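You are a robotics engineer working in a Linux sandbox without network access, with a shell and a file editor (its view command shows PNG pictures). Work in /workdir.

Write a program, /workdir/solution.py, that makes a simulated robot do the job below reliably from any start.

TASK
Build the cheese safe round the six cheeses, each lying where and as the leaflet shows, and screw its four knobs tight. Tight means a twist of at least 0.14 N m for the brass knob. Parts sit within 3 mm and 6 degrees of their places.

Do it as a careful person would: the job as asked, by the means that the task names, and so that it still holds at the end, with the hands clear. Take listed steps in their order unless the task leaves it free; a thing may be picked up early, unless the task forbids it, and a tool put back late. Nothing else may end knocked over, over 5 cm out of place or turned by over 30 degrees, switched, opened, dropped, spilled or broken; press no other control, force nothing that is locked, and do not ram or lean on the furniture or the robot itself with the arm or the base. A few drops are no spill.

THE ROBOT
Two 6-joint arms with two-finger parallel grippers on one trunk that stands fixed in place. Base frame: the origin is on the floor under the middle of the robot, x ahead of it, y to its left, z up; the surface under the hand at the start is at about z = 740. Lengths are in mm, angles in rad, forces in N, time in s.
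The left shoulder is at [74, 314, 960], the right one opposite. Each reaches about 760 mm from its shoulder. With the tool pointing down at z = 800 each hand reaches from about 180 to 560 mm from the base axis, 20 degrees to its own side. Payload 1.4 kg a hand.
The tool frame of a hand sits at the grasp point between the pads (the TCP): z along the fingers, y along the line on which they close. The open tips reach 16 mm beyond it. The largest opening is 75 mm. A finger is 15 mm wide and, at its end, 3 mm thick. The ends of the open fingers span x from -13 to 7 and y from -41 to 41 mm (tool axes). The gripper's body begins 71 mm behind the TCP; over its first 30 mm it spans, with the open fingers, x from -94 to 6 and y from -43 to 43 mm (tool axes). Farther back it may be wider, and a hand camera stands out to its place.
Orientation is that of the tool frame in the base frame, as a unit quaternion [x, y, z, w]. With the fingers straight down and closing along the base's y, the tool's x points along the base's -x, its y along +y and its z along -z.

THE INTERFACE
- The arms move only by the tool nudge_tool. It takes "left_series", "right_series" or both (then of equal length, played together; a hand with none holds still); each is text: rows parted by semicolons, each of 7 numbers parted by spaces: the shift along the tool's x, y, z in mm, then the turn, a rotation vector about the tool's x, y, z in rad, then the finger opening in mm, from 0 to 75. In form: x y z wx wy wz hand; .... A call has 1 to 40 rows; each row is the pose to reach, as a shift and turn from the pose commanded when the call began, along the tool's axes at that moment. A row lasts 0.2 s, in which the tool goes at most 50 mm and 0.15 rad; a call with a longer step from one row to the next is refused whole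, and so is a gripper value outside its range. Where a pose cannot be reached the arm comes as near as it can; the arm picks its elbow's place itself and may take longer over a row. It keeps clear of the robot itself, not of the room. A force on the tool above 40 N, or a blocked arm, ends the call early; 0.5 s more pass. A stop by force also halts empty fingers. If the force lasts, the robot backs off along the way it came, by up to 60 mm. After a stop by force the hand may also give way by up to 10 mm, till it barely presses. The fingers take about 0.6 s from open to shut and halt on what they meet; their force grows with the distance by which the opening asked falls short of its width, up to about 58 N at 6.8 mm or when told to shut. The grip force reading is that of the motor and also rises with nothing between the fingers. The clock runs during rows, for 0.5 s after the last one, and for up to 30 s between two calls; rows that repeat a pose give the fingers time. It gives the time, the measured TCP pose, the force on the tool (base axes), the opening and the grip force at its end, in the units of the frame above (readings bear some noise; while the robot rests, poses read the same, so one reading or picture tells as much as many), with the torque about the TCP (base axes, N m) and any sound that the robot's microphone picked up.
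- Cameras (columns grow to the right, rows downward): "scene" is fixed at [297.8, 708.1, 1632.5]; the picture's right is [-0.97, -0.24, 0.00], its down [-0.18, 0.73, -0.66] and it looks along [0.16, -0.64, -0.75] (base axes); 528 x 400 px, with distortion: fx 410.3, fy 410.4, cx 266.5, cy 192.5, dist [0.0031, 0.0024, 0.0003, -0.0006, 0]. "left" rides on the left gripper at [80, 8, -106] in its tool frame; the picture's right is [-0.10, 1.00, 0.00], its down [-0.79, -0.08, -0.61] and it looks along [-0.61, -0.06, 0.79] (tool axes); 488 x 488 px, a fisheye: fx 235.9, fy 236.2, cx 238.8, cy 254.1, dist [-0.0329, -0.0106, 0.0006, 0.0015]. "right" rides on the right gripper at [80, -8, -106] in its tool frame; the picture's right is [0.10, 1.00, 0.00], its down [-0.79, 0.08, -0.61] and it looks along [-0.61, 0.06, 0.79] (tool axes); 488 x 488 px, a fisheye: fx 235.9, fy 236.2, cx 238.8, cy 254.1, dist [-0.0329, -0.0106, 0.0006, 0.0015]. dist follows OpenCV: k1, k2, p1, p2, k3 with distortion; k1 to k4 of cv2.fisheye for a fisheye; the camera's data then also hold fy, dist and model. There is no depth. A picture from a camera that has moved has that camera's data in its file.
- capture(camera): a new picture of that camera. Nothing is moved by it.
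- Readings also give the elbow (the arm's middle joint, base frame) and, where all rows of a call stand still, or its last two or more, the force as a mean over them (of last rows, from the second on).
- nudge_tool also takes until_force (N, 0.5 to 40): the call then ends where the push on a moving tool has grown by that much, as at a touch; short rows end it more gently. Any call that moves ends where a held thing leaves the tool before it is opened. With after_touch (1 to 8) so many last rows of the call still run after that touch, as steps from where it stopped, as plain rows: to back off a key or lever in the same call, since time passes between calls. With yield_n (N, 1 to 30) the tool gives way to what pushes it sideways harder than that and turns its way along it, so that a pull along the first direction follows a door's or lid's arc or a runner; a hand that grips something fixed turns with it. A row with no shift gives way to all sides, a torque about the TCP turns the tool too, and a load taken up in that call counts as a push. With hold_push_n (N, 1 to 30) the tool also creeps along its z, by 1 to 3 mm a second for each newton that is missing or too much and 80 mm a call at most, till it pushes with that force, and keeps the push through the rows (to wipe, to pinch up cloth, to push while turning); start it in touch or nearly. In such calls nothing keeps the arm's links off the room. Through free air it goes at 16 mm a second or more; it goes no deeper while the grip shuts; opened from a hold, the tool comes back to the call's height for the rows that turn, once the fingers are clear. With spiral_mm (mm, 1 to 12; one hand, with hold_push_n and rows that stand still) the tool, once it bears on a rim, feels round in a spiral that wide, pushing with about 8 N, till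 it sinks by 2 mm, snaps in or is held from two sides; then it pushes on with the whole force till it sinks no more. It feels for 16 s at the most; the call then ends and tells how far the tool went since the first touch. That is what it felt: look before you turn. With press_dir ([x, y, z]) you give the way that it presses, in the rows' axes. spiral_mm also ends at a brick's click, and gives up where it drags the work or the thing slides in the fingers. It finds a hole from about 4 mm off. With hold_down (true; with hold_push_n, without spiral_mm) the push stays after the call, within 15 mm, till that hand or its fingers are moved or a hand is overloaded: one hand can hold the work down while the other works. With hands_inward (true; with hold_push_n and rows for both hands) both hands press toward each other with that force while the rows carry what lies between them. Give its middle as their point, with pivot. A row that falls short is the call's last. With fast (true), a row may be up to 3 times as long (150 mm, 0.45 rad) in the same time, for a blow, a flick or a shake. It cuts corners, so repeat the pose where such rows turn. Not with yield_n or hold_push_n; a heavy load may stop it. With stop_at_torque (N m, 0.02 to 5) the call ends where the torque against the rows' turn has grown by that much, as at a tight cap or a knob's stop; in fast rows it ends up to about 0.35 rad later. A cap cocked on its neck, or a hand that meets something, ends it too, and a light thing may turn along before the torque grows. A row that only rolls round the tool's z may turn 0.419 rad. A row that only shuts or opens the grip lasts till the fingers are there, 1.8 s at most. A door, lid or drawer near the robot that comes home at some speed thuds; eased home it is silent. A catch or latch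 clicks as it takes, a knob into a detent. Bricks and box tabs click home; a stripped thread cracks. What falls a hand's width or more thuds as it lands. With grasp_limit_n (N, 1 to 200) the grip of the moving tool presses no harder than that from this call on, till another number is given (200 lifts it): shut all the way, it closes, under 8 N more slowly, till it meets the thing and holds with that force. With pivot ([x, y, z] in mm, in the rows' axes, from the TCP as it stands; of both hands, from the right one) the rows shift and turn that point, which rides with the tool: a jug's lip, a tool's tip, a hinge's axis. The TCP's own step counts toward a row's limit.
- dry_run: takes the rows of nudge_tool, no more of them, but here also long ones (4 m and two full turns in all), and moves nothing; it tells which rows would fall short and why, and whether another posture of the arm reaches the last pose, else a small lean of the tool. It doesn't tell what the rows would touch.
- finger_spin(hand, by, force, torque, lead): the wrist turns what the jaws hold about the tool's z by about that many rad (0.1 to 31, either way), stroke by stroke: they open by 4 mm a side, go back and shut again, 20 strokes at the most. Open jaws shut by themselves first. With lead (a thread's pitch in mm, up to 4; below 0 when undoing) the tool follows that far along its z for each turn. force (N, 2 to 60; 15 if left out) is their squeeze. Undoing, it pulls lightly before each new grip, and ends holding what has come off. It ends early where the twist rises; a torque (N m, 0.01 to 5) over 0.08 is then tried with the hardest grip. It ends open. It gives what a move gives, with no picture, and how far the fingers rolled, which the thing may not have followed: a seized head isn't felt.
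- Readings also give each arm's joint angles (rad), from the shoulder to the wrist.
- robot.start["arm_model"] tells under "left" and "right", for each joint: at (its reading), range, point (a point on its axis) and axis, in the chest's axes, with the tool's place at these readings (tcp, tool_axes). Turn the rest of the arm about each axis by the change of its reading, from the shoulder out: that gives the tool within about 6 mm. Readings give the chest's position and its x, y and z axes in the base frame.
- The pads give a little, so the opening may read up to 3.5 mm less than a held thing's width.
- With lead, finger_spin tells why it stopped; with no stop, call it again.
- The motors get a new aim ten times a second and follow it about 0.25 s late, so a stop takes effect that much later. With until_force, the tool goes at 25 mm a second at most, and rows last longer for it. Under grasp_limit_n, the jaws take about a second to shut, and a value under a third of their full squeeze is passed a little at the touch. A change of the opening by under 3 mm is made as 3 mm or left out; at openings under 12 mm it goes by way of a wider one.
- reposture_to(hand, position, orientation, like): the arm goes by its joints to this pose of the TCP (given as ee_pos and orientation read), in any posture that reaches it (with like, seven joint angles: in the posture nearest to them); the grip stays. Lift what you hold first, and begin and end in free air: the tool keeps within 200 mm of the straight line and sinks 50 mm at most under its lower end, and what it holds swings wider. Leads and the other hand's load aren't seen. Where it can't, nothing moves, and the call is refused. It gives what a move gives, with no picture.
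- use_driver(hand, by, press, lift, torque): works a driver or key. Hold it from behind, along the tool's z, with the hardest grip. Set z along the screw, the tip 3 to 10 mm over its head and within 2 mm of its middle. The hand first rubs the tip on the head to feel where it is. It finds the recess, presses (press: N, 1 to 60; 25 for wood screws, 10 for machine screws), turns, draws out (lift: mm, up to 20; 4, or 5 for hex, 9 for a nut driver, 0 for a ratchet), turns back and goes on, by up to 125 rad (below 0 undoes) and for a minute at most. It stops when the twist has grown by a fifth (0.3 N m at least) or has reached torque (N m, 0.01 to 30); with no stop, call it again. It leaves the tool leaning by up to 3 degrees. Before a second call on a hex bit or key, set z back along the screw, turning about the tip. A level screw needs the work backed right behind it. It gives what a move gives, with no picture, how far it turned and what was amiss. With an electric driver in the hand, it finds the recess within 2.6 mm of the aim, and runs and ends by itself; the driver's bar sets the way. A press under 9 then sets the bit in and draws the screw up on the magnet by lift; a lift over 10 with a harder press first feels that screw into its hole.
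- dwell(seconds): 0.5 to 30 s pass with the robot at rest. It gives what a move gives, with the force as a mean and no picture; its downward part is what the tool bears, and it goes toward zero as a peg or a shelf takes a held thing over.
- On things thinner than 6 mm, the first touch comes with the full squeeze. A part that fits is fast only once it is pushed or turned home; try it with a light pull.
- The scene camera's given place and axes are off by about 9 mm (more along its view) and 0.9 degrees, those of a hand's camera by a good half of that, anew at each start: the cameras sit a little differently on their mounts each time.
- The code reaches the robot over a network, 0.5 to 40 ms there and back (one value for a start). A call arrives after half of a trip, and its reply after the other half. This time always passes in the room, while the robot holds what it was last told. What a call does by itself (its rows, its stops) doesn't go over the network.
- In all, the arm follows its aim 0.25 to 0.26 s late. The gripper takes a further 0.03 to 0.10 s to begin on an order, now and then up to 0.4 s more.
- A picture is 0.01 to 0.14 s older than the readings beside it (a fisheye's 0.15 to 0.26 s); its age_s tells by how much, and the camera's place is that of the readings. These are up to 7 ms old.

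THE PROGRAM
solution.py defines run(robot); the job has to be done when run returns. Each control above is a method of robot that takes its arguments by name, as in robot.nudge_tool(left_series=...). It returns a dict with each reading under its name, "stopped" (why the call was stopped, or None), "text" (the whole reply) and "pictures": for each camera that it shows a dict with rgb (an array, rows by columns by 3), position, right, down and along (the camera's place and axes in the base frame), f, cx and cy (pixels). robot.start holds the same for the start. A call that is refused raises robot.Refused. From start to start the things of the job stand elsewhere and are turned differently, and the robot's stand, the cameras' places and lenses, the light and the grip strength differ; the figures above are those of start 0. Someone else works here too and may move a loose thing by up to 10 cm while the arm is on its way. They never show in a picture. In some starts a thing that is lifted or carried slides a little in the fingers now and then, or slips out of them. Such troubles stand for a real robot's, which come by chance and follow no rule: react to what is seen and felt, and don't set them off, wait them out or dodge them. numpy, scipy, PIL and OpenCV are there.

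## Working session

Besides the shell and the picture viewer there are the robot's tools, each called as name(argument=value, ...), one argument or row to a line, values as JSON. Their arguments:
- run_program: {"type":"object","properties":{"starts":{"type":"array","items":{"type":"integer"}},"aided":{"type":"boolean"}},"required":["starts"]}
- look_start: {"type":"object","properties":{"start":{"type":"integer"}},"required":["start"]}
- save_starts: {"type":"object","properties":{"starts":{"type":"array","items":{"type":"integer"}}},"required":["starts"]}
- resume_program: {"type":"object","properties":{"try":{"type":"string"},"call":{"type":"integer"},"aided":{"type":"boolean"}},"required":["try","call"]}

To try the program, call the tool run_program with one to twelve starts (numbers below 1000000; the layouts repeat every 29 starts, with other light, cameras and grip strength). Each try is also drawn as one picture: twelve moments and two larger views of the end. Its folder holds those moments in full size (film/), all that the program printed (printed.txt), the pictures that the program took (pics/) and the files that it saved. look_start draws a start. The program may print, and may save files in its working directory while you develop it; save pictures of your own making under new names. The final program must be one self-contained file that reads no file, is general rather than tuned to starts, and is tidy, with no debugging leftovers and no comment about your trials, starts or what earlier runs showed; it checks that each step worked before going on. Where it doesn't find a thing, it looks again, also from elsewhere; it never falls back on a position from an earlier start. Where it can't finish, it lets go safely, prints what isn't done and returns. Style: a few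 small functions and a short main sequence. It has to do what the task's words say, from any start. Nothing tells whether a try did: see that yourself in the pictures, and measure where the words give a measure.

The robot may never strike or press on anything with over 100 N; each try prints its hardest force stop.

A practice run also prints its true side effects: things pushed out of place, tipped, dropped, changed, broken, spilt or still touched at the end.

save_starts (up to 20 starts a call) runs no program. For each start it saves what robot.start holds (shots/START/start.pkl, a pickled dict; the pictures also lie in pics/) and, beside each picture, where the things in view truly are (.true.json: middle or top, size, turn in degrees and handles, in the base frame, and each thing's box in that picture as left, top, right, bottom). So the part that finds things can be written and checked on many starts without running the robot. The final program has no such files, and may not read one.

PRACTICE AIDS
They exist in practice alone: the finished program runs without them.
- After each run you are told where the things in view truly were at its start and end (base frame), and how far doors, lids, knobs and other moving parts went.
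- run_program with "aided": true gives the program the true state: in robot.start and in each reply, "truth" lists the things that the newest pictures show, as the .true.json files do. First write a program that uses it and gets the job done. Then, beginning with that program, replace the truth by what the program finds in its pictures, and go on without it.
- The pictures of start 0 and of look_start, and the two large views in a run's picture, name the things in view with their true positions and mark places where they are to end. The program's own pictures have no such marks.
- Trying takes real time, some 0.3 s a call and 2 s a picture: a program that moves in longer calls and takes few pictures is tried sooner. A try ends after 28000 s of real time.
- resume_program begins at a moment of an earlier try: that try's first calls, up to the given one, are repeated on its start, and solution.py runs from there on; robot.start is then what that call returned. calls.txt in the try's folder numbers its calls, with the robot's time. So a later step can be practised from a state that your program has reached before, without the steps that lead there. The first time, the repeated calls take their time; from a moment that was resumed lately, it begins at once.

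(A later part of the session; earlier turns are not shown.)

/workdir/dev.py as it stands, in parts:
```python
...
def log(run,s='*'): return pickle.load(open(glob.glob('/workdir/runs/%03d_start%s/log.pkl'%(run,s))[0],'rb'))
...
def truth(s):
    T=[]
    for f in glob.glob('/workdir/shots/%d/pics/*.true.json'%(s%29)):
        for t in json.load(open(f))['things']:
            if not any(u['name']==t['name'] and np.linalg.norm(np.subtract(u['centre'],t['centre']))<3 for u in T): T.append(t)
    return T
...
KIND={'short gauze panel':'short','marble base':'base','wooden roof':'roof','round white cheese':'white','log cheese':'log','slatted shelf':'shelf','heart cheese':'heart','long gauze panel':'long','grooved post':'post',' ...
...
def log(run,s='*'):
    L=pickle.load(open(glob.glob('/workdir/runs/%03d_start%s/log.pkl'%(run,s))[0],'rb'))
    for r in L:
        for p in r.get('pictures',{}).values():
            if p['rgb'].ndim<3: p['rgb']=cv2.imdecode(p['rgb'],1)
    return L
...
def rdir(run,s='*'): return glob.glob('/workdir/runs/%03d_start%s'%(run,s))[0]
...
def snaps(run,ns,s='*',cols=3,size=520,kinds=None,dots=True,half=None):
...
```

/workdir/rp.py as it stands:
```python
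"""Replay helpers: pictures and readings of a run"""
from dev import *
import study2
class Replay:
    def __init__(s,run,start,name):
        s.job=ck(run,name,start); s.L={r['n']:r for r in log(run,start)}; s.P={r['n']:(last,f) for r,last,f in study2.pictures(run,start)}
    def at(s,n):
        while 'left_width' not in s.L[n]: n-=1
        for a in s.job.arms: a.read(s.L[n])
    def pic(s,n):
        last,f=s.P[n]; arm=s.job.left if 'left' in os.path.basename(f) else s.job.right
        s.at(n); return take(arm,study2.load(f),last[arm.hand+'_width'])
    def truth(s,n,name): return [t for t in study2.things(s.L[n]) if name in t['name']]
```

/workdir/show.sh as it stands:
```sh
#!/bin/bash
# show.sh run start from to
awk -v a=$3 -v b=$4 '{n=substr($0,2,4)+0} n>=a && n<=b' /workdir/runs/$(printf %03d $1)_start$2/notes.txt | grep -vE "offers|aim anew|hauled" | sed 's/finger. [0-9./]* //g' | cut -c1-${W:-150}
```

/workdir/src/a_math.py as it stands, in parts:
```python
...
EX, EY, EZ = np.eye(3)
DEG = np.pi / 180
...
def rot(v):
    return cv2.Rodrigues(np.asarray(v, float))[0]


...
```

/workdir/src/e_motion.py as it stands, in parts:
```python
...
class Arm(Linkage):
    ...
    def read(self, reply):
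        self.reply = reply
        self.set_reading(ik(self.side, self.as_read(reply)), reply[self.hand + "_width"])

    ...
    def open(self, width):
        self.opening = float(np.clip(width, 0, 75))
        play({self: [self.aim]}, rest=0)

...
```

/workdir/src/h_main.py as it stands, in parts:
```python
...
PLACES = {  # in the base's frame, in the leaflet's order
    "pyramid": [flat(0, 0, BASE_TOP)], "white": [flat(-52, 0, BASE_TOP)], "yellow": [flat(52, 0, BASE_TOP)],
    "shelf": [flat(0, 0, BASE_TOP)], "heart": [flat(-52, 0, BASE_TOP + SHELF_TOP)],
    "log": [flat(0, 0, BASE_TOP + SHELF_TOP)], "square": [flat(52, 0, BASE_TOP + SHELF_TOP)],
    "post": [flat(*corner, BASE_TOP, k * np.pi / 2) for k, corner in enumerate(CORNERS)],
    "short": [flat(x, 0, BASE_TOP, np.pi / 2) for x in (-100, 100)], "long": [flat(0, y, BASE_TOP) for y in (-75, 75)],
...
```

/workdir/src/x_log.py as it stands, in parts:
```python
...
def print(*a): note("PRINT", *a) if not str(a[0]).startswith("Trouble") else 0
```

```bash
cd /workdir && for d in runs/0[2-4]*; do [ -f $d/notes.txt ] && echo "$(basename $d) picks $(grep -c PICK $d/notes.txt) $(awk '/PICK/{k=$0; sub(/.*PICK /,"",k); split(k,a," "); kind=a[1]; np++} /  grip /{g=substr($0,2,10)} /!!.*left the tool/{printf("| #%d %s grip[%s] lost[%s] ", np, kind, g, substr($0,2,10))}' $d/notes.txt)"; done | grep -v "picks 0"
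```

```text
033_start0 picks 19 | #3 pyramid grip[ 102   205] lost[ 103   209] 
033_start10 picks 7 | #7 pyramid grip[ 172   324] lost[ 179   336] 
033_start13 picks 14 | #2 log grip[  93   188] lost[  94   193] 
033_start20 picks 6 
033_start23 picks 5 
033_start5 picks 20 
035_start0 picks 4 | #3 pyramid grip[ 108   212] lost[ 109   218] | #4 square grip[ 174   343] lost[ 175   347] | #4 square grip[ 209   408] lost[ 210   413] | #4 square grip[ 245   496] lost[ 246   502] 
035_start10 picks 8 | #7 pyramid grip[ 190   347] lost[ 191   352] | #7 pyramid grip[ 219   402] lost[ 220   406] 
035_start13 picks 20 | #2 log grip[  90   188] lost[  92   195] 
035_start20 picks 6 
035_start23 picks 7 
035_start5 picks 4 
036_start0 picks 30 
036_start10 picks 13 | #1 heart grip[  31    90] lost[  35    97] 
036_start13 picks 22 
036_start20 picks 33 
036_start23 picks 16 
036_start5 picks 28 | #19 short grip[ 505   916] lost[ 506   917] 
037_start10 picks 1 
038_start10 picks 1 
038_start18 picks 1 | #1 short grip[] lost[  34    95] 
038_start3 picks 1 
039_start10 picks 1 | #1 short grip[] lost[  32    91] 
039_start3 picks 1 | #1 short grip[] lost[  35    92] 
040_start10 picks 1 | #1 short grip[  38   100] lost[  39   101] 
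040_start3 picks 1 | #1 short grip[] lost[  34    91] 
041_start18 picks 1 
041_start23 picks 5 
042_start0 picks 31 
042_start10 picks 21 
042_start21 picks 18 | #11 log grip[ 286   522] lost[ 290   528] 
042_start23 picks 29 
042_start3 picks 19 | #1 knob grip[  33    89] lost[  35    92] | #13 log grip[ 369   694] lost[ 373   700] | #19 post grip[ 520   924] lost[ 522   927] 
042_start6 picks 17 | #17 post grip[ 491   884] lost[ 495   894] 
```

```bash
cd /workdir && ls runs/042_start6 runs/042_start6/film; tail -5 runs/042_start6/printed.txt; grep -i -E "side effect|dropped" -r runs/042_start*/*.txt | grep -v notes | cut -c1-400 | head; sed -n 1,5p runs/042_start6/calls.txt | cut -c1-200
```

```text
runs/042_start6:
calls.txt
ck_based.pkl
ck_cleared.pkl
ck_failed.pkl
ck_shelf.pkl
ck_square.pkl
ck_survey.pkl
ck_yellow.pkl
film
film.png
log.pkl
notes.txt
pics
printed.txt
snaps
solution.py

runs/042_start6/film:
00_0s.png
01_29s.png
02_102s.png
03_135s.png
04_176s.png
05_235s.png
06_349s.png
07_444s.png
08_551s.png
09_690s.png
10_958s.png
11_1084s.png
1 2.1 s nudge_tool
2 4.3 s nudge_tool
3 4.3 s capture
4 7.2 s nudge_tool
5 7.2 s capture
```

```bash
cd /workdir && export OMP_NUM_THREADS=1 && cat > insp.py <<'E'
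exec(open('/workdir/dev.py').read())
import re
run=int(sys.argv[1])
for d in sorted(glob.glob('/workdir/runs/%03d_start*'%run)):
    s=int(d.split('start')[-1]); L={r['n']:r for r in log(run,s)}
    for line in open(d+'/notes.txt'):
        if 'inspected' in line:
            n=int(line[1:5]); T={}
            for m in range(n-12,n+1):
                for t in L.get(m,{}).get('truth',[]): T[t['name']]=t
            B=T['marble base']; out=[]
            for k,v in re.findall(r"\('(\w+)', array\(\[(.*?)\]",line):
                v=np.array(eval('['+v+']')); t=[t for nm,t in T.items() if KIND.get(nm)==k][0]
                p=rot(-B['yaw']*DEG*EZ)@(np.array(t['centre'])-B['centre']); out.append((k,v,p[:2],t['yaw']-B['yaw']))
            sg=np.sign(out[2][2][0])
            print(s,n,' | '.join('%s bel %4.1f %4.1f %5.1f true %4.1f %4.1f %3d'%(k,*(v[:2]-PLACES[k][0][:2,3]),(v[2]+45)%90-45,*(sg*p-PLACES[k][0][:2,3]),(a+45)%90-45) for k,v,p,a in out))
E
python insp.py 42; ./show.sh 42 10 150 260 | grep -E "PICK|TROU|trou|at grasp|in hand|left at|down|grip"
```

```text
0 401 pyramid bel  0.2 -1.7   0.3 true -0.0 -2.0   0 | white bel  0.3  0.7  28.3 true -0.0 -0.1 -12 | yellow bel  1.6 -0.3 -29.3 true  1.0 -0.9 -11
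0 431 pyramid bel  1.5 -0.1   0.9 true  2.0 -1.0   1 | white bel  0.2  0.7  27.3 true -0.0 -0.1 -12 | yellow bel  1.6 -0.3 -28.1 true  1.0 -0.9 -11
[ 153   302]   at grasp [ 0.4  0.3 -0.1 -0.1  0.2  0.3] lag [ 0.47 -0.57 -0.76]
[ 154   304]   grip 45.4 6.7 [ 0.77 -0.59 -0.32]
[ 157   307]   in hand [-3.47 -0.17  0.99  0.04 -0.76 -0.24] lag [-0.17 -1.18  1.07] 45.4 6.7
[ 165   321]   down [-0.4 -0.1 -0.6  0.1  0.   0. ] lag [ 0.43  0.63 -0.75]
[ 168   324]   left at [-0.5  0.1  0.  -0.1  0.  -0.1]
[ 181   348]   grip 11.2 [-0.02 -0.57 -6.02]
[ 193   365]   grip 11.3 [ 1.11  0.18 -3.69]
[ 210   392] PICK pyramid 1.17 left 12 tilt 20.0 w 46.0 [362.9 457.2] -> [407.5 -18.3 764.1  -0.1   0.  -15.1]
[ 217   426]   at grasp [-0.  -0.5 -0.7 -0.  -0.1  0. ] lag [-0.03 -0.49 -0.3 ]
[ 218   428]   grip 45.4 5.7 [-0.51 -0.22 -0.31]
[ 221   431]   in hand [-0.42 -0.07  0.13  0.08  0.2   0.14] lag [0.19 0.06 0.42] 45.4 5.8
[ 230   447]   down [ 0.2  0.2  0.4 -0.  -0.   0.1] lag [ 0.74 -0.61 -2.11]
[ 233   449]   left at [-0.6 -0.6  0.1 -0.  -0.   0.3]
[ 246   476]   grip 17.9 [-0.76 -0.04  0.3 ]
[ 255   491] PICK long 9.27 left 69 tilt 50.05 w 8 [624.8 242.1] -> [363. 458. 740.   0.   0.  90.]
[ 260   506]   at grasp [ 0.2  0.2 -0.1  0.   0.1 -0.2] lag [ 0.41 -0.24 -2.11]Traceback (most recent call last):
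  File "/workdir/insp.py", line 13, in <module>
    v=np.array(eval('['+v+']')); t=[t for nm,t in T.items() if KIND.get(nm)==k][0]
                                   ~~~~~~~~~~~~~~~~~~~~~~~~~~~~~~~~~~~~~~~~~~~~^^^
IndexError: list index out of range
```

```bash
cd /workdir && export OMP_NUM_THREADS=1 && sed -i 's/for m in range(n-12,n+1):/for m in range(n-60,n+1):/; s/t=\[t for nm,t in T.items() if KIND.get(nm)==k\]\[0\]/t=([t for nm,t in T.items() if KIND.get(nm)==k]+[B])[0]/; s/sg=np.sign(out\[2\]\[2\]\[0\])/sg=np.sign(out[2][2][0]-out[0][2][0]-out[1][2][0])/' insp.py; python insp.py 42; grep -E "PICK|TROU|trou|RACK|PULL|inspected" runs/042_start10/notes.txt | cut -c1-130; ./show.sh 42 10 325 372 | cut -c1-110
```

```text
0 401 pyramid bel  0.2 -1.7   0.3 true -0.0 -2.0   0 | white bel  0.3  0.7  28.3 true -0.0 -0.1 -12 | yellow bel  1.6 -0.3 -29.3 true  1.0 -0.9 -11
0 431 pyramid bel  1.5 -0.1   0.9 true  2.0 -1.0   1 | white bel  0.2  0.7  27.3 true -0.0 -0.1 -12 | yellow bel  1.6 -0.3 -28.1 true  1.0 -0.9 -11
0 526 heart bel -0.3 -1.1   0.4 true -0.0 -2.1   0 | log bel -0.3 -0.9   0.4 true -0.0 -1.0   0 | square bel  1.8  0.6  -1.0 true -52.0 -0.0   0
10 401 pyramid bel -1.5 -0.9   0.4 true -1.9 -0.5   0 | white bel  0.6  0.0 -30.3 true  0.3 -0.4  11 | yellow bel -1.2  2.0   0.8 true -0.9  2.3 -37
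10 429 pyramid bel -1.9 -1.1  -0.4 true -1.9 -0.5   0 | white bel  0.4 -0.1 -30.0 true  0.3 -0.4  11 | yellow bel -0.2 -0.5   0.5 true -0.1 -0.6 -38
10 527 heart bel  0.4  0.3   0.5 true  0.1  0.6   1 | log bel -3.3  1.9  -2.3 true -0.3  1.0   0 | square bel -0.9 -0.9  -0.2 true -52.0  0.0   0
10 556 heart bel  0.4  0.0   0.4 true  0.1  0.6   1 | log bel -1.1  1.0   0.5 true -0.5  1.9   0 | square bel -0.7 -1.0   0.1 true -52.0  0.0   0
21 213 pyramid bel -2.1 -0.7  -0.7 true -2.0 -1.0   0 | white bel -1.1  0.4  30.3 true -1.0 -0.1  18 | yellow bel -0.7 -1.6   0.7 true -1.0 -1.9  10
21 239 pyramid bel -0.6  1.4   0.0 true -1.0  1.0   0 | white bel -1.1  0.4  30.1 true -1.0 -0.1  18 | yellow bel -0.7 -1.7   0.0 true -1.0 -1.9  10
21 360 heart bel  1.1  0.9   0.4 true  1.0  0.9   1 | log bel  0.6 -1.2   0.2 true  1.0 -2.0   0 | square bel  0.3 -0.7   0.8 true -52.0 -0.0   0
23 279 pyramid bel -1.2 -0.7   0.4 true -1.0  0.0   0 | white bel -1.2  0.2 -27.5 true -1.0  1.0  21 | yellow bel -1.5 -0.7  29.2 true -2.0 -1.0 -23
23 367 heart bel -0.8  0.9   0.1 true -1.0  1.0   0 | log bel -0.6  1.0   0.2 true -1.0  1.0   0 | square bel -0.8 -0.6   1.0 true -52.0 -0.0   0
3 288 pyramid bel  1.7 -1.5  -0.1 true  2.0 -1.0   0 | white bel -0.9 -0.2 -28.2 true -1.0  0.0  11 | yellow bel  1.0 -0.0 -31.2 true  1.0 -0.0 -19
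3 317 pyramid bel  1.3 -0.5  -0.2 true  1.0 -0.0   0 | white bel -0.9 -0.2 -27.4 true -1.0  0.0  11 | yellow bel  0.9  0.1 -30.2 true  1.0 -0.0 -19
3 455 heart bel -0.3  1.6  -0.5 true  0.0  2.0   0 | log bel  0.1  0.6   0.4 true -0.0 -0.0   0 | square bel -0.3 -0.2  -0.1 true -52.0 -0.0   0
6 282 pyramid bel  0.1  1.2  -0.2 true -0.0  1.0   0 | white bel  1.5  0.5   0.5 true  1.0  0.1 -28 | yellow bel -0.7 -0.4 -28.8 true -1.0 -0.1 -35
6 403 heart bel  0.4  1.2   0.2 true -0.0  1.1   0 | log bel  0.2  0.3   0.3 true -0.0 -0.0   0 | square bel  0.7  0.2  -1.5 true -52.0 -0.0   0
[  27    51] PULL 5 (np.int64(92), np.int64(100)) 5.29
[  27    51] PICK heart 4.58 right 42 tilt 10.0 w 50.0 [347.5 -41.1] -> [ 363. -466.  740.    0.    0.   60.]
[  44   108] PICK square 4.61 left 111 tilt 20.0 w 46.0 [ 367.6 -121.8] -> [447. 500. 740.   0.   0.  90.]
[  64   144] PICK knob 4.34 right 92 tilt 20.0 w 22.0 [378.2  85. ] -> [ 426. -550.  740.   -0.   -0.  -90.]
[  84   180] PICK knob 4.53 right 70 tilt 20.0 w 22.0 [415.5  30.4] -> [ 363. -613.  740.   -0.   -0.  -90.]
[ 104   214] PICK yellow 5.23 left 171 tilt 40.0 w 46.0 [ 473.1 -151. ] -> [552. 437. 740.   0.   0.  60.]
[ 124   251] PICK log 5.43 right 201 tilt 30.0 w 32 [495.3 -76.9] -> [ 531. -550.  740.    0.    0.   90.]
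[ 146   287] PICK pyramid 4.99 left 12 tilt 20.0 w 46.0 [509.4  47. ] -> [363. 458. 740.   0.   0.  90.]
[ 210   392] PICK pyramid 1.17 left 12 tilt 20.0 w 46.0 [362.9 457.2] -> [407.5 -18.3 764.1  -0.1   0.  -15.1]
[ 233   449] RACK 56.6 11.2 [16.  0. 20.] r 89 -18
[ 255   491] PICK long 9.27 left 69 tilt 50.05 w 8 [624.8 242.1] -> [363. 458. 740.   0.   0.  90.]
[ 277   534] TROUBLE the white is out of reach
[ 277   534] PICK long 7.62 left 54 tilt 40.0 w 8 [590.5 228.3] -> [342. 248. 740.  -0.  -0. -90.]
[ 297   568] PICK white 20.8 left 54 tilt 55.0 w 46.0 [706.1 171.5] -> [ 552.  -88.  740.   -0.   -0. -120.]
[ 315   603] TROUBLE something is in the way of the left hand
[ 326   617] PICK white 1.64 right 181 tilt 30.0 w 46.0 [ 552.9 -108.1] -> [393.1 -68.6 764.3  -0.    0.1 -45.1]
[ 352   658] PICK yellow 1.69 left 5 tilt 30.0 w 46.0 [552.9 438.2] -> [ 419.9   31.6  764.3   -0.1   -0.  -105. ]
[ 376   700] PICK pyramid 1.17 right 78 tilt 20.0 w 46.0 [404.2 -18.6] -> [406.2 -18.3 764.5  -0.1   0.1 -14.9]
[ 401   743]   inspected ('pyramid', array([ -1.5,  -0.9, -89.6])) ('white', array([ -51.4,    0. , -120.3])) ('yellow', array([  
[ 401   743] PICK yellow 1.83 right 15 tilt 20.0 w 46.0 [417.3  30.8] -> [ 419.5   31.4  764.6   -0.1   -0.1 -104.9]
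[ 429   783]   inspected ('pyramid', array([ -1.9,  -1.1, -90.4])) ('white', array([ -51.6,   -0.1, -120. ])) ('yellow', array([  
[ 429   783] PICK shelf 1.39 right 15 tilt 20.0 w 49.0 [ 367.1 -296.8] -> [ 406.1  -18.9  764.7   -0.1   -0.1 -104.9]
[ 449   819] PICK heart 1.23 right 45 tilt 20.0 w 50.0 [ 361.5 -466.1] -> [392.8 -69.  820.9  -0.1   0.1  75.1]
[ 474   854] PICK log 3.6 right 203 tilt 30.0 w 32 [ 530.7 -552.2] -> [406.3 -18.7 820.7  -0.1   0.1  75.1]
[ 499   889] PICK square 2.29 left 105 tilt 0.0 w 46.0 [448.6 501. ] -> [419.8  31.7 820.6  -0.    0.2 165.1]
[ 527   940]   inspected ('heart', array([-51.6,   0.3,   0.5])) ('log', array([-3.3,  1.9, -2.3])) ('square', array([51.1, -0.9, 
[ 527   940] PICK log 13.43 right 172 tilt 10.0 w 32 [403.6 -20.8] -> [406.3 -18.1 820.7  -0.2   0.1  75.2]
[ 556   994]   inspected ('heart', array([-51.6,   0. ,   0.4])) ('log', array([-1.1,  1. ,  0.5])) ('square', array([51.3, -1. , 
[ 556   994] PICK post 2.87 left 39 tilt 40.0 w 26.0 [428.1 337.9] -> [ 453.2 -134.1  765.    -0.2    0.1   75.2]
[ 568  1020] trouble the base is not where it was
[ 569  1022] TROUBLE the base is not where it was
[ 326   617]   see left 0.70: white 0.72/71 
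[ 326   617]   left at [-1.1 -0.   0.1 -0.   0.   0.2]
[ 326   617] PICK white 1.64 right 181 tilt 30.0 w 46.0 [ 552.9 -108.1] -> [393.1 -68.6 764.3  -0.    0.1 -45.
[ 329   628]   see right 0.75: white 0.78/71 
[ 329   628]   moved [-1.9  1.7  0.   0.   0.1  0.8]
[ 333   634]   at grasp [-0.3 -0.1 -0.8  0.  -0.1 -0.1] lag [0.28 0.7  0.1 ]
[ 334   636]   grip 44.9 4.4 [0.28 0.6  0.1 ]
[ 337   638]   see right 0.56: white 0.59/68 
[ 337   638]   in hand [-1.12  0.16 -0.02 -0.39  0.86 -0.09] lag [1.36 1.08 2.43] 44.9 3.7
[ 339   642]   see right 0.42: white 0.44/57 
[ 339   642]   see right 0.78: base 0.85/251 pyramid 0.30/30 
[ 344   648]   see right 0.31: white 0.32/63 
[ 344   648]   see right 0.77: base 0.80/211 pyramid 0.67/33 
[ 348   654]   over [ 0.   0.   2.9  0.2 -0.  -0.3]
[ 349   655]   down [ 1.   0.9  0.4 -0.  -0.   0. ] lag [-0.28  0.9  -0.41]
[ 352   658]   see right 0.49: white 0.52/62 base 0.84/247 pyramid 0.78/42 
[ 352   658]   left at [-0.9 -0.   0.1  0.   0.1  0.9]
[ 352   658] PICK yellow 1.69 left 5 tilt 30.0 w 46.0 [552.9 438.2] -> [ 419.9   31.6  764.3   -0.1   -0.  -10
[ 355   668]   see left 0.72: yellow 0.75/65 
[ 355   668]   moved [-0.3 -0.9 -0.  -0.   0.1  0.5]
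[ 359   673]   at grasp [ 0.2  0.4 -0.7 -0.1  0.1  0. ] lag [-0.23 -0.68 -1.24]
[ 360   675]   grip 45.0 6.1 [-0.03 -0.59 -1.45]
[ 363   678]   see left 0.57: yellow 0.60/59 
[ 363   678]   in hand [-0.95 -0.01  0.54  0.39 -0.04  0.21] lag [0.76 0.38 1.21] 45.0 6.3
[ 365   687]   see left 0.53: yellow 0.55/59 
[ 365   687]   see left 0.81: base 0.86/271 pyramid 0.53/39 
[ 368   691]   see left 0.42: yellow 0.44/58 
[ 368   691]   see left 0.80: base 0.81/223 pyramid 0.79/26 white 0.78/34 
[ 372   696]   over [ 0.1 -1.3  2.3 -0.2  0.1 -0.2]
```

```bash
cd /workdir && grep -h "real time" runs/04[12]_*/notes.txt runs/036*/notes.txt; grep -h "final shelf" runs/0*/notes.txt; nproc; free -m | head -2; df -h /workdir | tail -1; for s in 0; do awk '{print $4}' runs/042_start$s/calls.txt | sort | uniq -c; done; ./show.sh 42 21 500 560 | cut -c1-130
```

```text
[  53   125] real time 184.81 cpu 48.47 MB 746
[ 149   279] real time 351.98 cpu 63.9 MB 723
[  53   121] real time 196.53 cpu 45.6 MB 742
[1449  2646] real time 5103.72 cpu 314.79 MB 488
[ 645  1222] real time 1787.82 cpu 204.96 MB 457
[ 561   987] real time 1447.34 cpu 180.76 MB 533
[ 811  1349] real time 2035.49 cpu 210.39 MB 481
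[ 539   959] real time 1427.34 cpu 215.36 MB 625
[ 567  1084] real time 1528.95 cpu 200.72 MB 596
[ 883  1434] real time 2089.38 cpu 213.2 MB 456
[ 670  1694] real time 2155.9 cpu 316.17 MB 465
[ 960  1476] real time 2625.26 cpu 233.16 MB 454
[1398  2457] real time 4153.7 cpu 296.02 MB 457
[ 434   736] real time 1091.2 cpu 139.49 MB 456
[1037  2033] real time 3505.73 cpu 261.74 MB 752
[ 614   984] final shelf [  -0.5   -0.1   23.9   -0.1    0.2 -179.9]
[ 552   942] final shelf [ -0.5   0.5  23.7   0.1  -0.1 179.9]
[ 922  1928] final shelf [  -0.1    0.9   24.    -0.1    0.2 -179.9]
[ 866  1630] final shelf [  -0.2    0.3   24.1    0.1    0.2 -179.9]
[ 883  1434] final shelf [   0.3   -0.2   23.9   -0.1   -0.  -180. ]
[ 960  1476] final shelf [ -0.2   0.9  23.9  -0.    0.1 180. ]
[1398  2457] final shelf [   0.6   -0.3   23.8    0.     0.1 -179.7]
[1037  2033] final shelf [   0.1    0.2   24.    -0.1    0.2 -179.9]
[1449  2646] final shelf [-1.3 -0.5 23.8  0.   0.1 -0. ]
[ 645  1222] final shelf [  -0.1   -1.5   23.7   -0.    -0.  -180. ]
[ 561   987] final shelf [  -0.2    0.3   23.8   -0.1    0.1 -179.7]
[ 811  1349] final shelf [  -0.1   -0.7   23.9    0.1   -0.  -179.9]
[ 539   959] final shelf [   0.6   -0.7   23.7   -0.    -0.1 -179.8]
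[ 567  1084] final shelf [   1.2    0.2   23.8   -0.1   -0.  -179.5]
2
               total        used        free      shared  buff/cache   available
Mem:            3984         326        3500          13         387        3658
/dev/vda        252G  3.1G   79G   4% /
    267 capture
   1178 nudge_tool
      4 reposture_to
[ 500   861] RACK 65.0 22.07 [  1. -57. -30.] l -75 -30
[ 500   861] CHECKPOINT cleared
[ 503   875]   see left 0.68: panel rack 0.83/95 short 0.71/77 long 0.69/43 short 0.70/37 long 0.29/37 
[ 503   875]   moved [ 0.   0.1 -0.   0.1 -0.  -0. ]
[ 505   877]   see left 0.74: panel rack 0.79/88 short 0.71/65 long 0.54/18 short 0.76/16 long 0.84/17 
[ 510   883]   in socket [-0.07 -0.17  2.31] [ 0.   -0.01 -0.  ] [ 1.06 -1.28  0.17]
[ 513   887]   grip 19.2 [ 1.39 -0.88  0.31]
[ 513   887] TROUBLE the fingers missed the wall of the panel rack
[ 515   891] RACK 65.0 22.1 [  1. -57. -30.] l -75 -30
[ 515   891] CHECKPOINT cleared
[ 518   905]   see left 0.68: panel rack 0.85/94 short 0.70/78 long 0.66/44 short 0.67/37 long 0.33/39 
[ 518   905]   moved [-0.1  1.3 -0.1  0.1  0.  -0. ]
[ 520   907]   see left 0.72: panel rack 0.79/87 short 0.67/63 long 0.56/18 short 0.72/16 long 0.84/17 
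[ 525   914]   in socket [ 0.06 -0.52  0.44] [ 0.  0. -0.] [ 1.44 -0.95 -0.52]
[ 528   917]   grip 18.5 [ 1.77 -0.85  0.18]
[ 528   917] TROUBLE the fingers missed the wall of the panel rack
[ 530   920] RACK 65.0 22.07 [  1. -57. -30.] l -75 -30
[ 530   920] CHECKPOINT cleared
[ 533   935]   see left 0.68: panel rack 0.84/94 short 0.71/77 long 0.66/43 short 0.70/37 long 0.27/36 
[ 533   935]   moved [ 0.3 -0.3  0.1 -0.1  0.   0. ]
[ 535   937]   see left 0.72: panel rack 0.80/88 short 0.69/65 long 0.47/18 short 0.67/16 long 0.84/17 
[ 540   943]   in socket [0.48 0.65 1.47] [ 0. -0. -0.] [ 1.86 -0.38 -1.06]
[ 543   947]   grip 19.2 [ 1.85 -0.58 -0.36]
[ 543   947] TROUBLE the fingers missed the wall of the panel rack
[ 545   951] RACK 65.0 22.09 [  1. -57. -30.] l -75 -30
[ 545   951] CHECKPOINT cleared
[ 548   966]   see left 0.68: panel rack 0.84/95 short 0.70/77 long 0.66/43 short 0.68/37 long 0.26/33 
[ 548   966]   moved [ 0.5  0.   0.  -0.  -0.  -0.2]
[ 550   968]   see left 0.73: panel rack 0.81/87 short 0.69/66 long 0.53/18 short 0.73/16 long 0.87/17 
[ 555   974]   in socket [0.55 0.24 0.8 ] [0. 0. 0.] [ 1.43 -0.61 -1.27]
[ 558   977]   grip 18.5 [ 1.75 -1.23 -0.73]
[ 558   977] TROUBLE the fingers missed the wall of the panel rack
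[ 558   977] NOT DONE a step failed time and again
[ 558   977] CHECKPOINT failed
```

```bash
cd /workdir && export OMP_NUM_THREADS=1 && ./show.sh 42 10 297 326 | cut -c1-120; cat > tmp/a.py <<'E'
import sys; sys.path.insert(0,'/workdir')
from rp import *
L={r['n']:r for r in log(42,10)}
for n in list(range(298,318)):
    r=L[n]
    if 'left_wrist_force' in r: print(n,r['left_ee_pos'],r['left_wrist_force'],r['left_moment'],r['left_width'],r['left_elbow'])
seen={}
for n in range(569,645):
    for t in L[n].get('truth',[]): seen[t['name']]=t
for k in ('log cheese','heart cheese','square cheese','slatted shelf'): print(seen.get(k))
import re
ns=sorted(int(os.path.basename(f)[:4]) for f in glob.glob(rdir(42,10)+'/snaps/*'))
snaps(42,[n for n in ns if 297<n<322][:3],s=10,half=243)
E
python tmp/a.py
```

```text
[ 297   568]   see left 0.73: long 0.75/136 
[ 297   568]   left at [ 0.1 -0.7  0.   0.   0.   0.1]
[ 297   568] PICK white 20.8 left 54 tilt 55.0 w 46.0 [706.1 171.5] -> [ 552.  -88.  740.   -0.   -0. -120.]
[ 299   577]   see left 0.60: white 0.63/53 
[ 299   577]   moved [ 9.4  6.1  0.  -0.1  0.2 -4.6]
[ 301   578]   see left 0.51: white 0.54/52 
[ 301   578]   moved [ 2.6  1.9  0.1 -0.   0.1 -1.1]
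[ 305   584]   at grasp [ 1.9  2.3  1.1 -0.6 -0.2 -0.4] lag [-1.5   5.11 -8.89]
[ 306   586]   grip 44.8 5.9 [-1.4   5.31 -9.08]
[ 309   590]   see left 0.52: white 0.63/57 WIDE4 0.41
[ 309   590]   in hand [ 3.39  0.12  4.41 -0.31 12.98  0.74] lag [ 0.24 -0.14  2.56] 44.8 6.0
[ 311   597]   see left 0.30: white 0.42/28 WIDE3 0.28
[ 315   603] TROUBLE something is in the way of the left hand
[ 318   608]   see left 0.53: white 0.64/66 WIDE1 0.41
[ 322   613]   over [ 0.   0.3  2.9  0.1 -0.  -0. ]
[ 323   614]   down [ 0.2  0.9  0.5  0.2 -0.1 -0. ] lag [ 0.2  -1.12 -1.72]
[ 326   617]   see left 0.70: white 0.72/71 
[ 326   617]   left at [-1.1 -0.   0.1 -0.   0.   0.2]
[ 326   617] PICK white 1.64 right 181 tilt 30.0 w 46.0 [ 552.9 -108.1] -> [393.1 -68.6 764.3  -0.    0.1 -45.1]
298 [691.3, 159.0, 812.4] [-2.2, 0.3, 0.3] [-0.02, -0.03, 0.01] 56.3 [312.0, 207.0, 1050.0]
300 [699.1, 169.9, 811.1] [1.7, -0.8, -0.1] [0.01, 0.01, 0.02] 56.3 [312.0, 216.1, 1056.0]
302 [717.4, 178.2, 779.9] [-3.5, -0.3, 4.0] [-0.2, 0.48, 0.0] 56.3 [324.7, 220.0, 1021.9]
303 [718.0, 177.0, 779.1] [1.0, -1.6, 9.1] [-0.53, 1.48, 0.03] 56.3 [325.1, 220.1, 1020.1]
304 [718.0, 176.6, 778.8] [-0.9, -1.3, 10.8] [-0.63, 1.64, 0.05] 56.3 [324.8, 220.0, 1020.9]
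305 [718.8, 176.3, 777.9] [-3.0, 0.1, 9.4] [-0.53, 1.42, 0.07] 56.3 [325.8, 219.9, 1018.0]
306 [718.6, 176.1, 778.1] [-3.0, -0.4, 11.7] [-0.73, 1.78, -0.01] 44.8 [326.2, 219.0, 1018.0]
307 [716.1, 176.7, 782.8] [2.2, -1.0, -0.8] [0.01, 0.0, -0.01] 44.8 [324.2, 220.0, 1024.3]
308 [708.3, 171.9, 806.2] [2.0, -0.6, -0.5] [0.01, 0.0, -0.01] 44.8 [317.0, 218.9, 1045.8]
310 [552.7, -70.1, 807.7] [-2.3, 0.4, -0.6] [0.01, -0.01, 0.0] 44.8 [297.0, 190.0, 1067.9]
312 [562.7, -80.1, 785.3] [0.5, 0.3, -0.1] [-0.03, 0.02, 0.01] 44.8 [306.2, 161.8, 992.1]
313 [561.1, -80.0, 782.3] [1.7, -0.8, 4.6] [-0.03, 0.04, -0.03] 44.8 [305.1, 161.9, 998.9]
314 [561.5, -80.3, 781.6] [-0.7, 2.2, 3.7] [-0.02, 0.0, -0.01] 44.8 [305.0, 162.2, 995.0]
315 [562.4, -80.5, 780.8] [0.6, 2.0, 4.0] [-0.07, -0.01, -0.01] 44.8 [306.0, 160.8, 988.9]
316 [562.4, -80.5, 780.9] [-0.1, 1.7, 4.4] [-0.01, 0.0, 0.03] 44.7 [306.0, 160.8, 988.9]
317 [549.6, -102.5, 808.4] [-1.6, -0.2, 0.7] [-0.03, 0.02, -0.02] 44.8 [266.1, 154.1, 1084.9]
{'name': 'log cheese', 'centre': [340.0, -145.0, 754.0], 'size': [32.0, 72.0, 29.0], 'yaw': -94.0, 'tilt': 0, 'foot_top_z': [740.0, 769.0]}
{'name': 'heart cheese', 'centre': [384.0, -176.0, 755.0], 'size': [50.0, 45.0, 24.0], 'yaw': 3.0, 'tilt': 90, 'foot_top_z': [722.0, 789.0]}
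{'name': 'square cheese', 'centre': [440.0, 148.0, 818.0], 'size': [46.0, 46.0, 24.0], 'yaw': -92.0, 'tilt': 9, 'foot_top_z': [802.0, 834.0]}
{'name': 'slatted shelf', 'centre': [442.0, 129.0, 780.0], 'size': [170.0, 120.0, 56.0], 'yaw': 96.0, 'tilt': 9, 'foot_top_z': [740.0, 821.0]}
```

View /workdir/tmp/m.png

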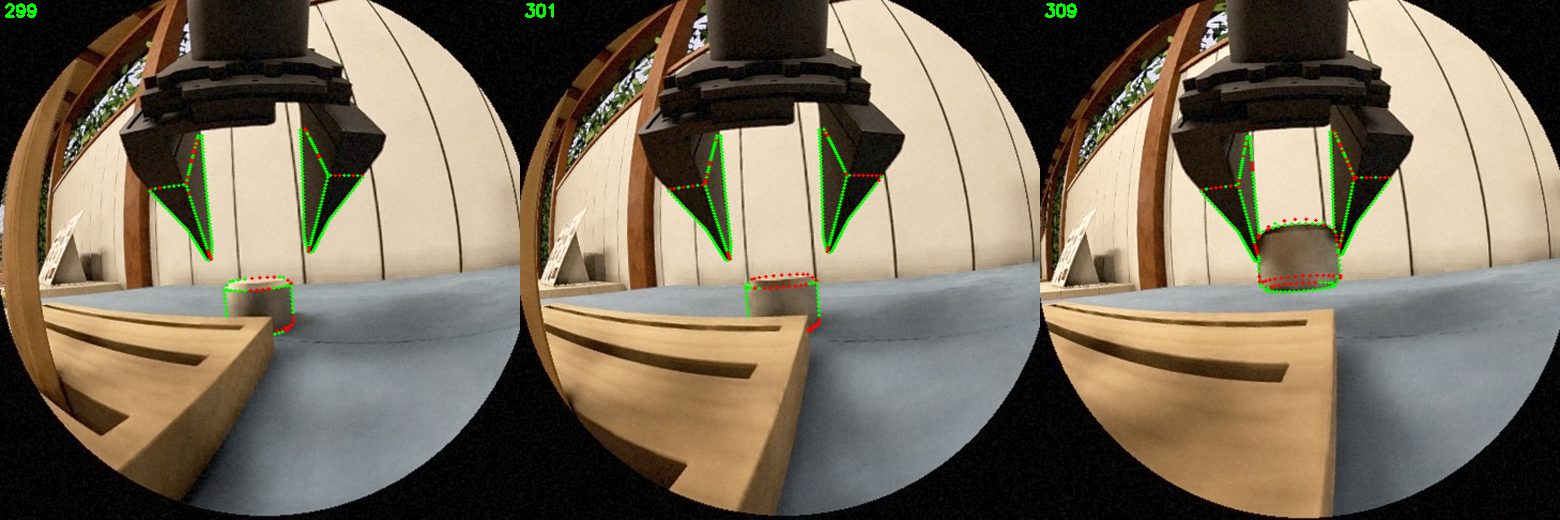

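```bash
cd /workdir && export OMP_NUM_THREADS=1 && cat > moved.py <<'E'
exec(open('/workdir/dev.py').read())
import re
for run in map(int,sys.argv[1:]):
  for d in sorted(glob.glob('/workdir/runs/%03d_start*'%run)):
    s=int(d.split('start')[-1]); L=log(run,s); last={t['name']:(0,np.array(t['centre'])) for t in truth(s)}
    picks=[(int(l[1:5]),l.split('PICK ')[1].split()[0]) for l in open(d+'/notes.txt') if 'PICK' in l]
    out=[]
    for r in L:
        for t in r.get('truth',[]):
            k=KIND.get(t['name'])
            if k in (None,'post','short','long','base'): continue
            c=np.array(t['centre'])
            if t['name'] in last:
                n0,c0=last[t['name']]
                if np.linalg.norm(c-c0)>15 and abs(c[2]-c0[2])<1.5 and t['foot_top_z'][0]<741.5: out.append('%s %d-%d by %.0f (target %s)'%(k,n0,r['n'],np.linalg.norm(c-c0),[p for p in picks if p[0]<r['n']][-1:]))
            last[t['name']]=r['n'],c
    print(run,s,out,[l[:60].strip() for l in open(d+'/notes.txt') if 'TROUBLE' in l and 'not where' in l][:4])
E
python moved.py 33 35 36 42 2>&1 | cut -c1-330
```

```text
33 0 [] []
33 10 [] []
33 13 ["roof 27-28 by 100 (target [(27, 'square')])"] []
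33 20 ["square 6-59 by 541 (target [(47, 'white')])"] []
33 23 [] []
33 5 [] ['[ 621  1041] TROUBLE the short is not where it was']
35 0 [] ['[ 218   441] TROUBLE the base is not where it was']
35 10 [] []
35 13 [] ['[ 673  1074] TROUBLE the post is not where it was']
35 20 [] ['[  47   150] TROUBLE the square is not where it was', '[  55   183] TROUBLE the square is not where it was', '[  63   216] TROUBLE the square is not where it was', '[  71   248] TROUBLE the square is not where it was']
35 23 [] ['[ 106   308] TROUBLE the yellow is not where it was', '[ 114   340] TROUBLE the yellow is not where it was', '[ 122   372] TROUBLE the yellow is not where it was', '[ 130   404] TROUBLE the yellow is not where it was']
35 5 [] ['[ 128   282] TROUBLE the base is not where it was', '[ 135   317] TROUBLE the base is not where it was', '[ 142   350] TROUBLE the base is not where it was', '[ 149   383] TROUBLE the base is not where it was']
36 0 [] []
36 10 [] ['[ 344   643] TROUBLE the long is not where it was']
36 13 ["roof 65-66 by 31 (target [(65, 'log')])"] []
36 20 ["square 6-138 by 521 (target [(126, 'log')])"] []
36 23 ["log 87-88 by 62 (target [(87, 'log')])"] ['[  89   173] TROUBLE the log is not where it was']
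36 5 [] []
42 0 [] []
42 10 [] ['[ 569  1022] TROUBLE the base is not where it was']
42 21 [] []
42 23 [] ['[ 763  1220] TROUBLE the long is not where it was set', '[ 770  1243] TROUBLE the long is not where it was', '[ 780  1268] TROUBLE the long is not where it was', '[ 790  1293] TROUBLE the long is not where it was']
42 3 [] []
42 6 [] []
```

```bash
cd /workdir && export OMP_NUM_THREADS=1 && ./show.sh 42 10 495 531 | cut -c1-140; cat > tmp/a.py <<'E'
exec(open('/workdir/dev.py').read())
snaps(42,[525,527,529],s=10,kinds=['log'],size=520)
a=cv2.imread('/workdir/tmp/m.png')
snaps(42,[519,512,699],s=23,kinds=['log'],size=520,dots=False)
b=cv2.imread('/workdir/tmp/m.png'); cv2.imwrite('/workdir/tmp/m.png',np.vstack([a,b]))
E
ls runs/042_start10/snaps | grep 05[23]; python tmp/a.py
```

```text
[ 495   885]   over [-0.2 -0.6  3.1 -0.4 -0.   0. ]
[ 496   886]   down [-0.8 -0.4 -0.2 -0.2  0.2 -0.1] lag [ 1.52  0.15 -0.83]
[ 499   889]   see right 0.72: log 0.75/80 base 0.87/162 shelf 0.71/364 pyramid 0.07/8 white 0.25/17 yellow 0.15/13 heart 0.65/80 
[ 499   889]   left at [ 0.2  0.7 -0.3  0.1  0.   0. ]
[ 499   889] PICK square 2.29 left 105 tilt 0.0 w 46.0 [448.6 501. ] -> [419.8  31.7 820.6  -0.    0.2 165.1]
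[ 502   897]   see left 0.82: square 0.85/83 
[ 502   897]   moved [-0.3  0.  -0.2 -0.   0.  -1. ]
[ 504   900]   at grasp [ 0.3 -0.1  0.1 -0.1  0.2 -0. ] lag [ 0.11 -0.51 -1.53]
[ 505   902]   grip 45.4 6.8 [ 0.11 -0.7  -1.62]
[ 508   905]   see left 0.66: square 0.68/85 
[ 508   905]   in hand [-0.28  0.02 -0.    0.32 -0.5   0.18] lag [ 0.04 -0.79  0.99] 45.4 6.3
[ 510   914]   see left 0.58: square 0.60/85 
[ 510   914]   see left 0.77: base 0.93/164 shelf 0.76/326 pyramid 0.10/15 yellow 0.46/7 heart 0.74/40 log 0.72/71 white 0.00/0 
[ 515   920]   see left 0.50: square 0.52/85 
[ 515   920]   see left 0.76: base 0.93/127 shelf 0.74/289 pyramid 0.12/15 heart 0.70/42 log 0.74/71 
[ 519   925]   over [-0.4 -0.5  2.5  0.   0.2  0.2]
[ 520   927]   down [-0.9 -0.5  0.5  0.1  0.4  0.2] lag [ 1.07 -1.2  -1.83]
[ 523   929]   see left 0.66: square 0.68/83 base 0.94/157 shelf 0.78/307 pyramid 0.14/15 heart 0.73/41 log 0.71/72 white 0.00/0 
[ 523   929]   left at [ 0.2  1.   0.1 -0.2 -0.   0.3]
[ 525   936]   see left 0.77: base 0.88/214 shelf 0.76/327 pyramid 0.23/18 white 0.63/19 yellow 0.49/24 
[ 525   936]   see left 0.66: heart 0.68/79 
[ 525   936]   see left 0.67: log 0.70/78 
[ 525   936]   see left 0.72: square 0.75/86 
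[ 527   940]   see left 0.76: base 0.80/229 shelf 0.77/316 yellow 0.42/38 
[ 527   940]   see left 0.68: heart 0.72/53 
[ 527   940]   see left 0.61: log 0.73/54 WIDE2 0.60
[ 527   940]   see left 0.64: square 0.66/88 
[ 527   940]   inspected ('heart', array([-51.6,   0.3,   0.5])) ('log', array([-3.3,  1.9, -2.3])) ('square', array([51.1, -0.9, 89.8]))
[ 527   940] PICK log 13.43 right 172 tilt 10.0 w 32 [403.6 -20.8] -> [406.3 -18.1 820.7  -0.2   0.1  75.2]
[ 530   952]   see right 0.62: log 0.65/74 
[ 530   952]   moved [ 2.  -1.2 -0.3 -0.   0.   2.3]
0053.pkl
0523.pkl
0525.pkl
0527.pkl
0530.pkl
0537.pkl
0539.pklTraceback (most recent call last):
  File "/workdir/tmp/a.py", line 2, in <module>
    snaps(42,[525,527,529],s=10,kinds=['log'],size=520)
    ~~~~~^^^^^^^^^^^^^^^^^^^^^^^^^^^^^^^^^^^^^^^^^^^^^^
  File "<string>", line 81, in snaps
FileNotFoundError: [Errno 2] No such file or directory: '/workdir/runs/042_start10/snaps/0529.pkl'
```

```bash
cd /workdir && export OMP_NUM_THREADS=1 && sed -i 's/525,527,529/525,527,530/' tmp/a.py && python tmp/a.py
```

```text
(no output)
```

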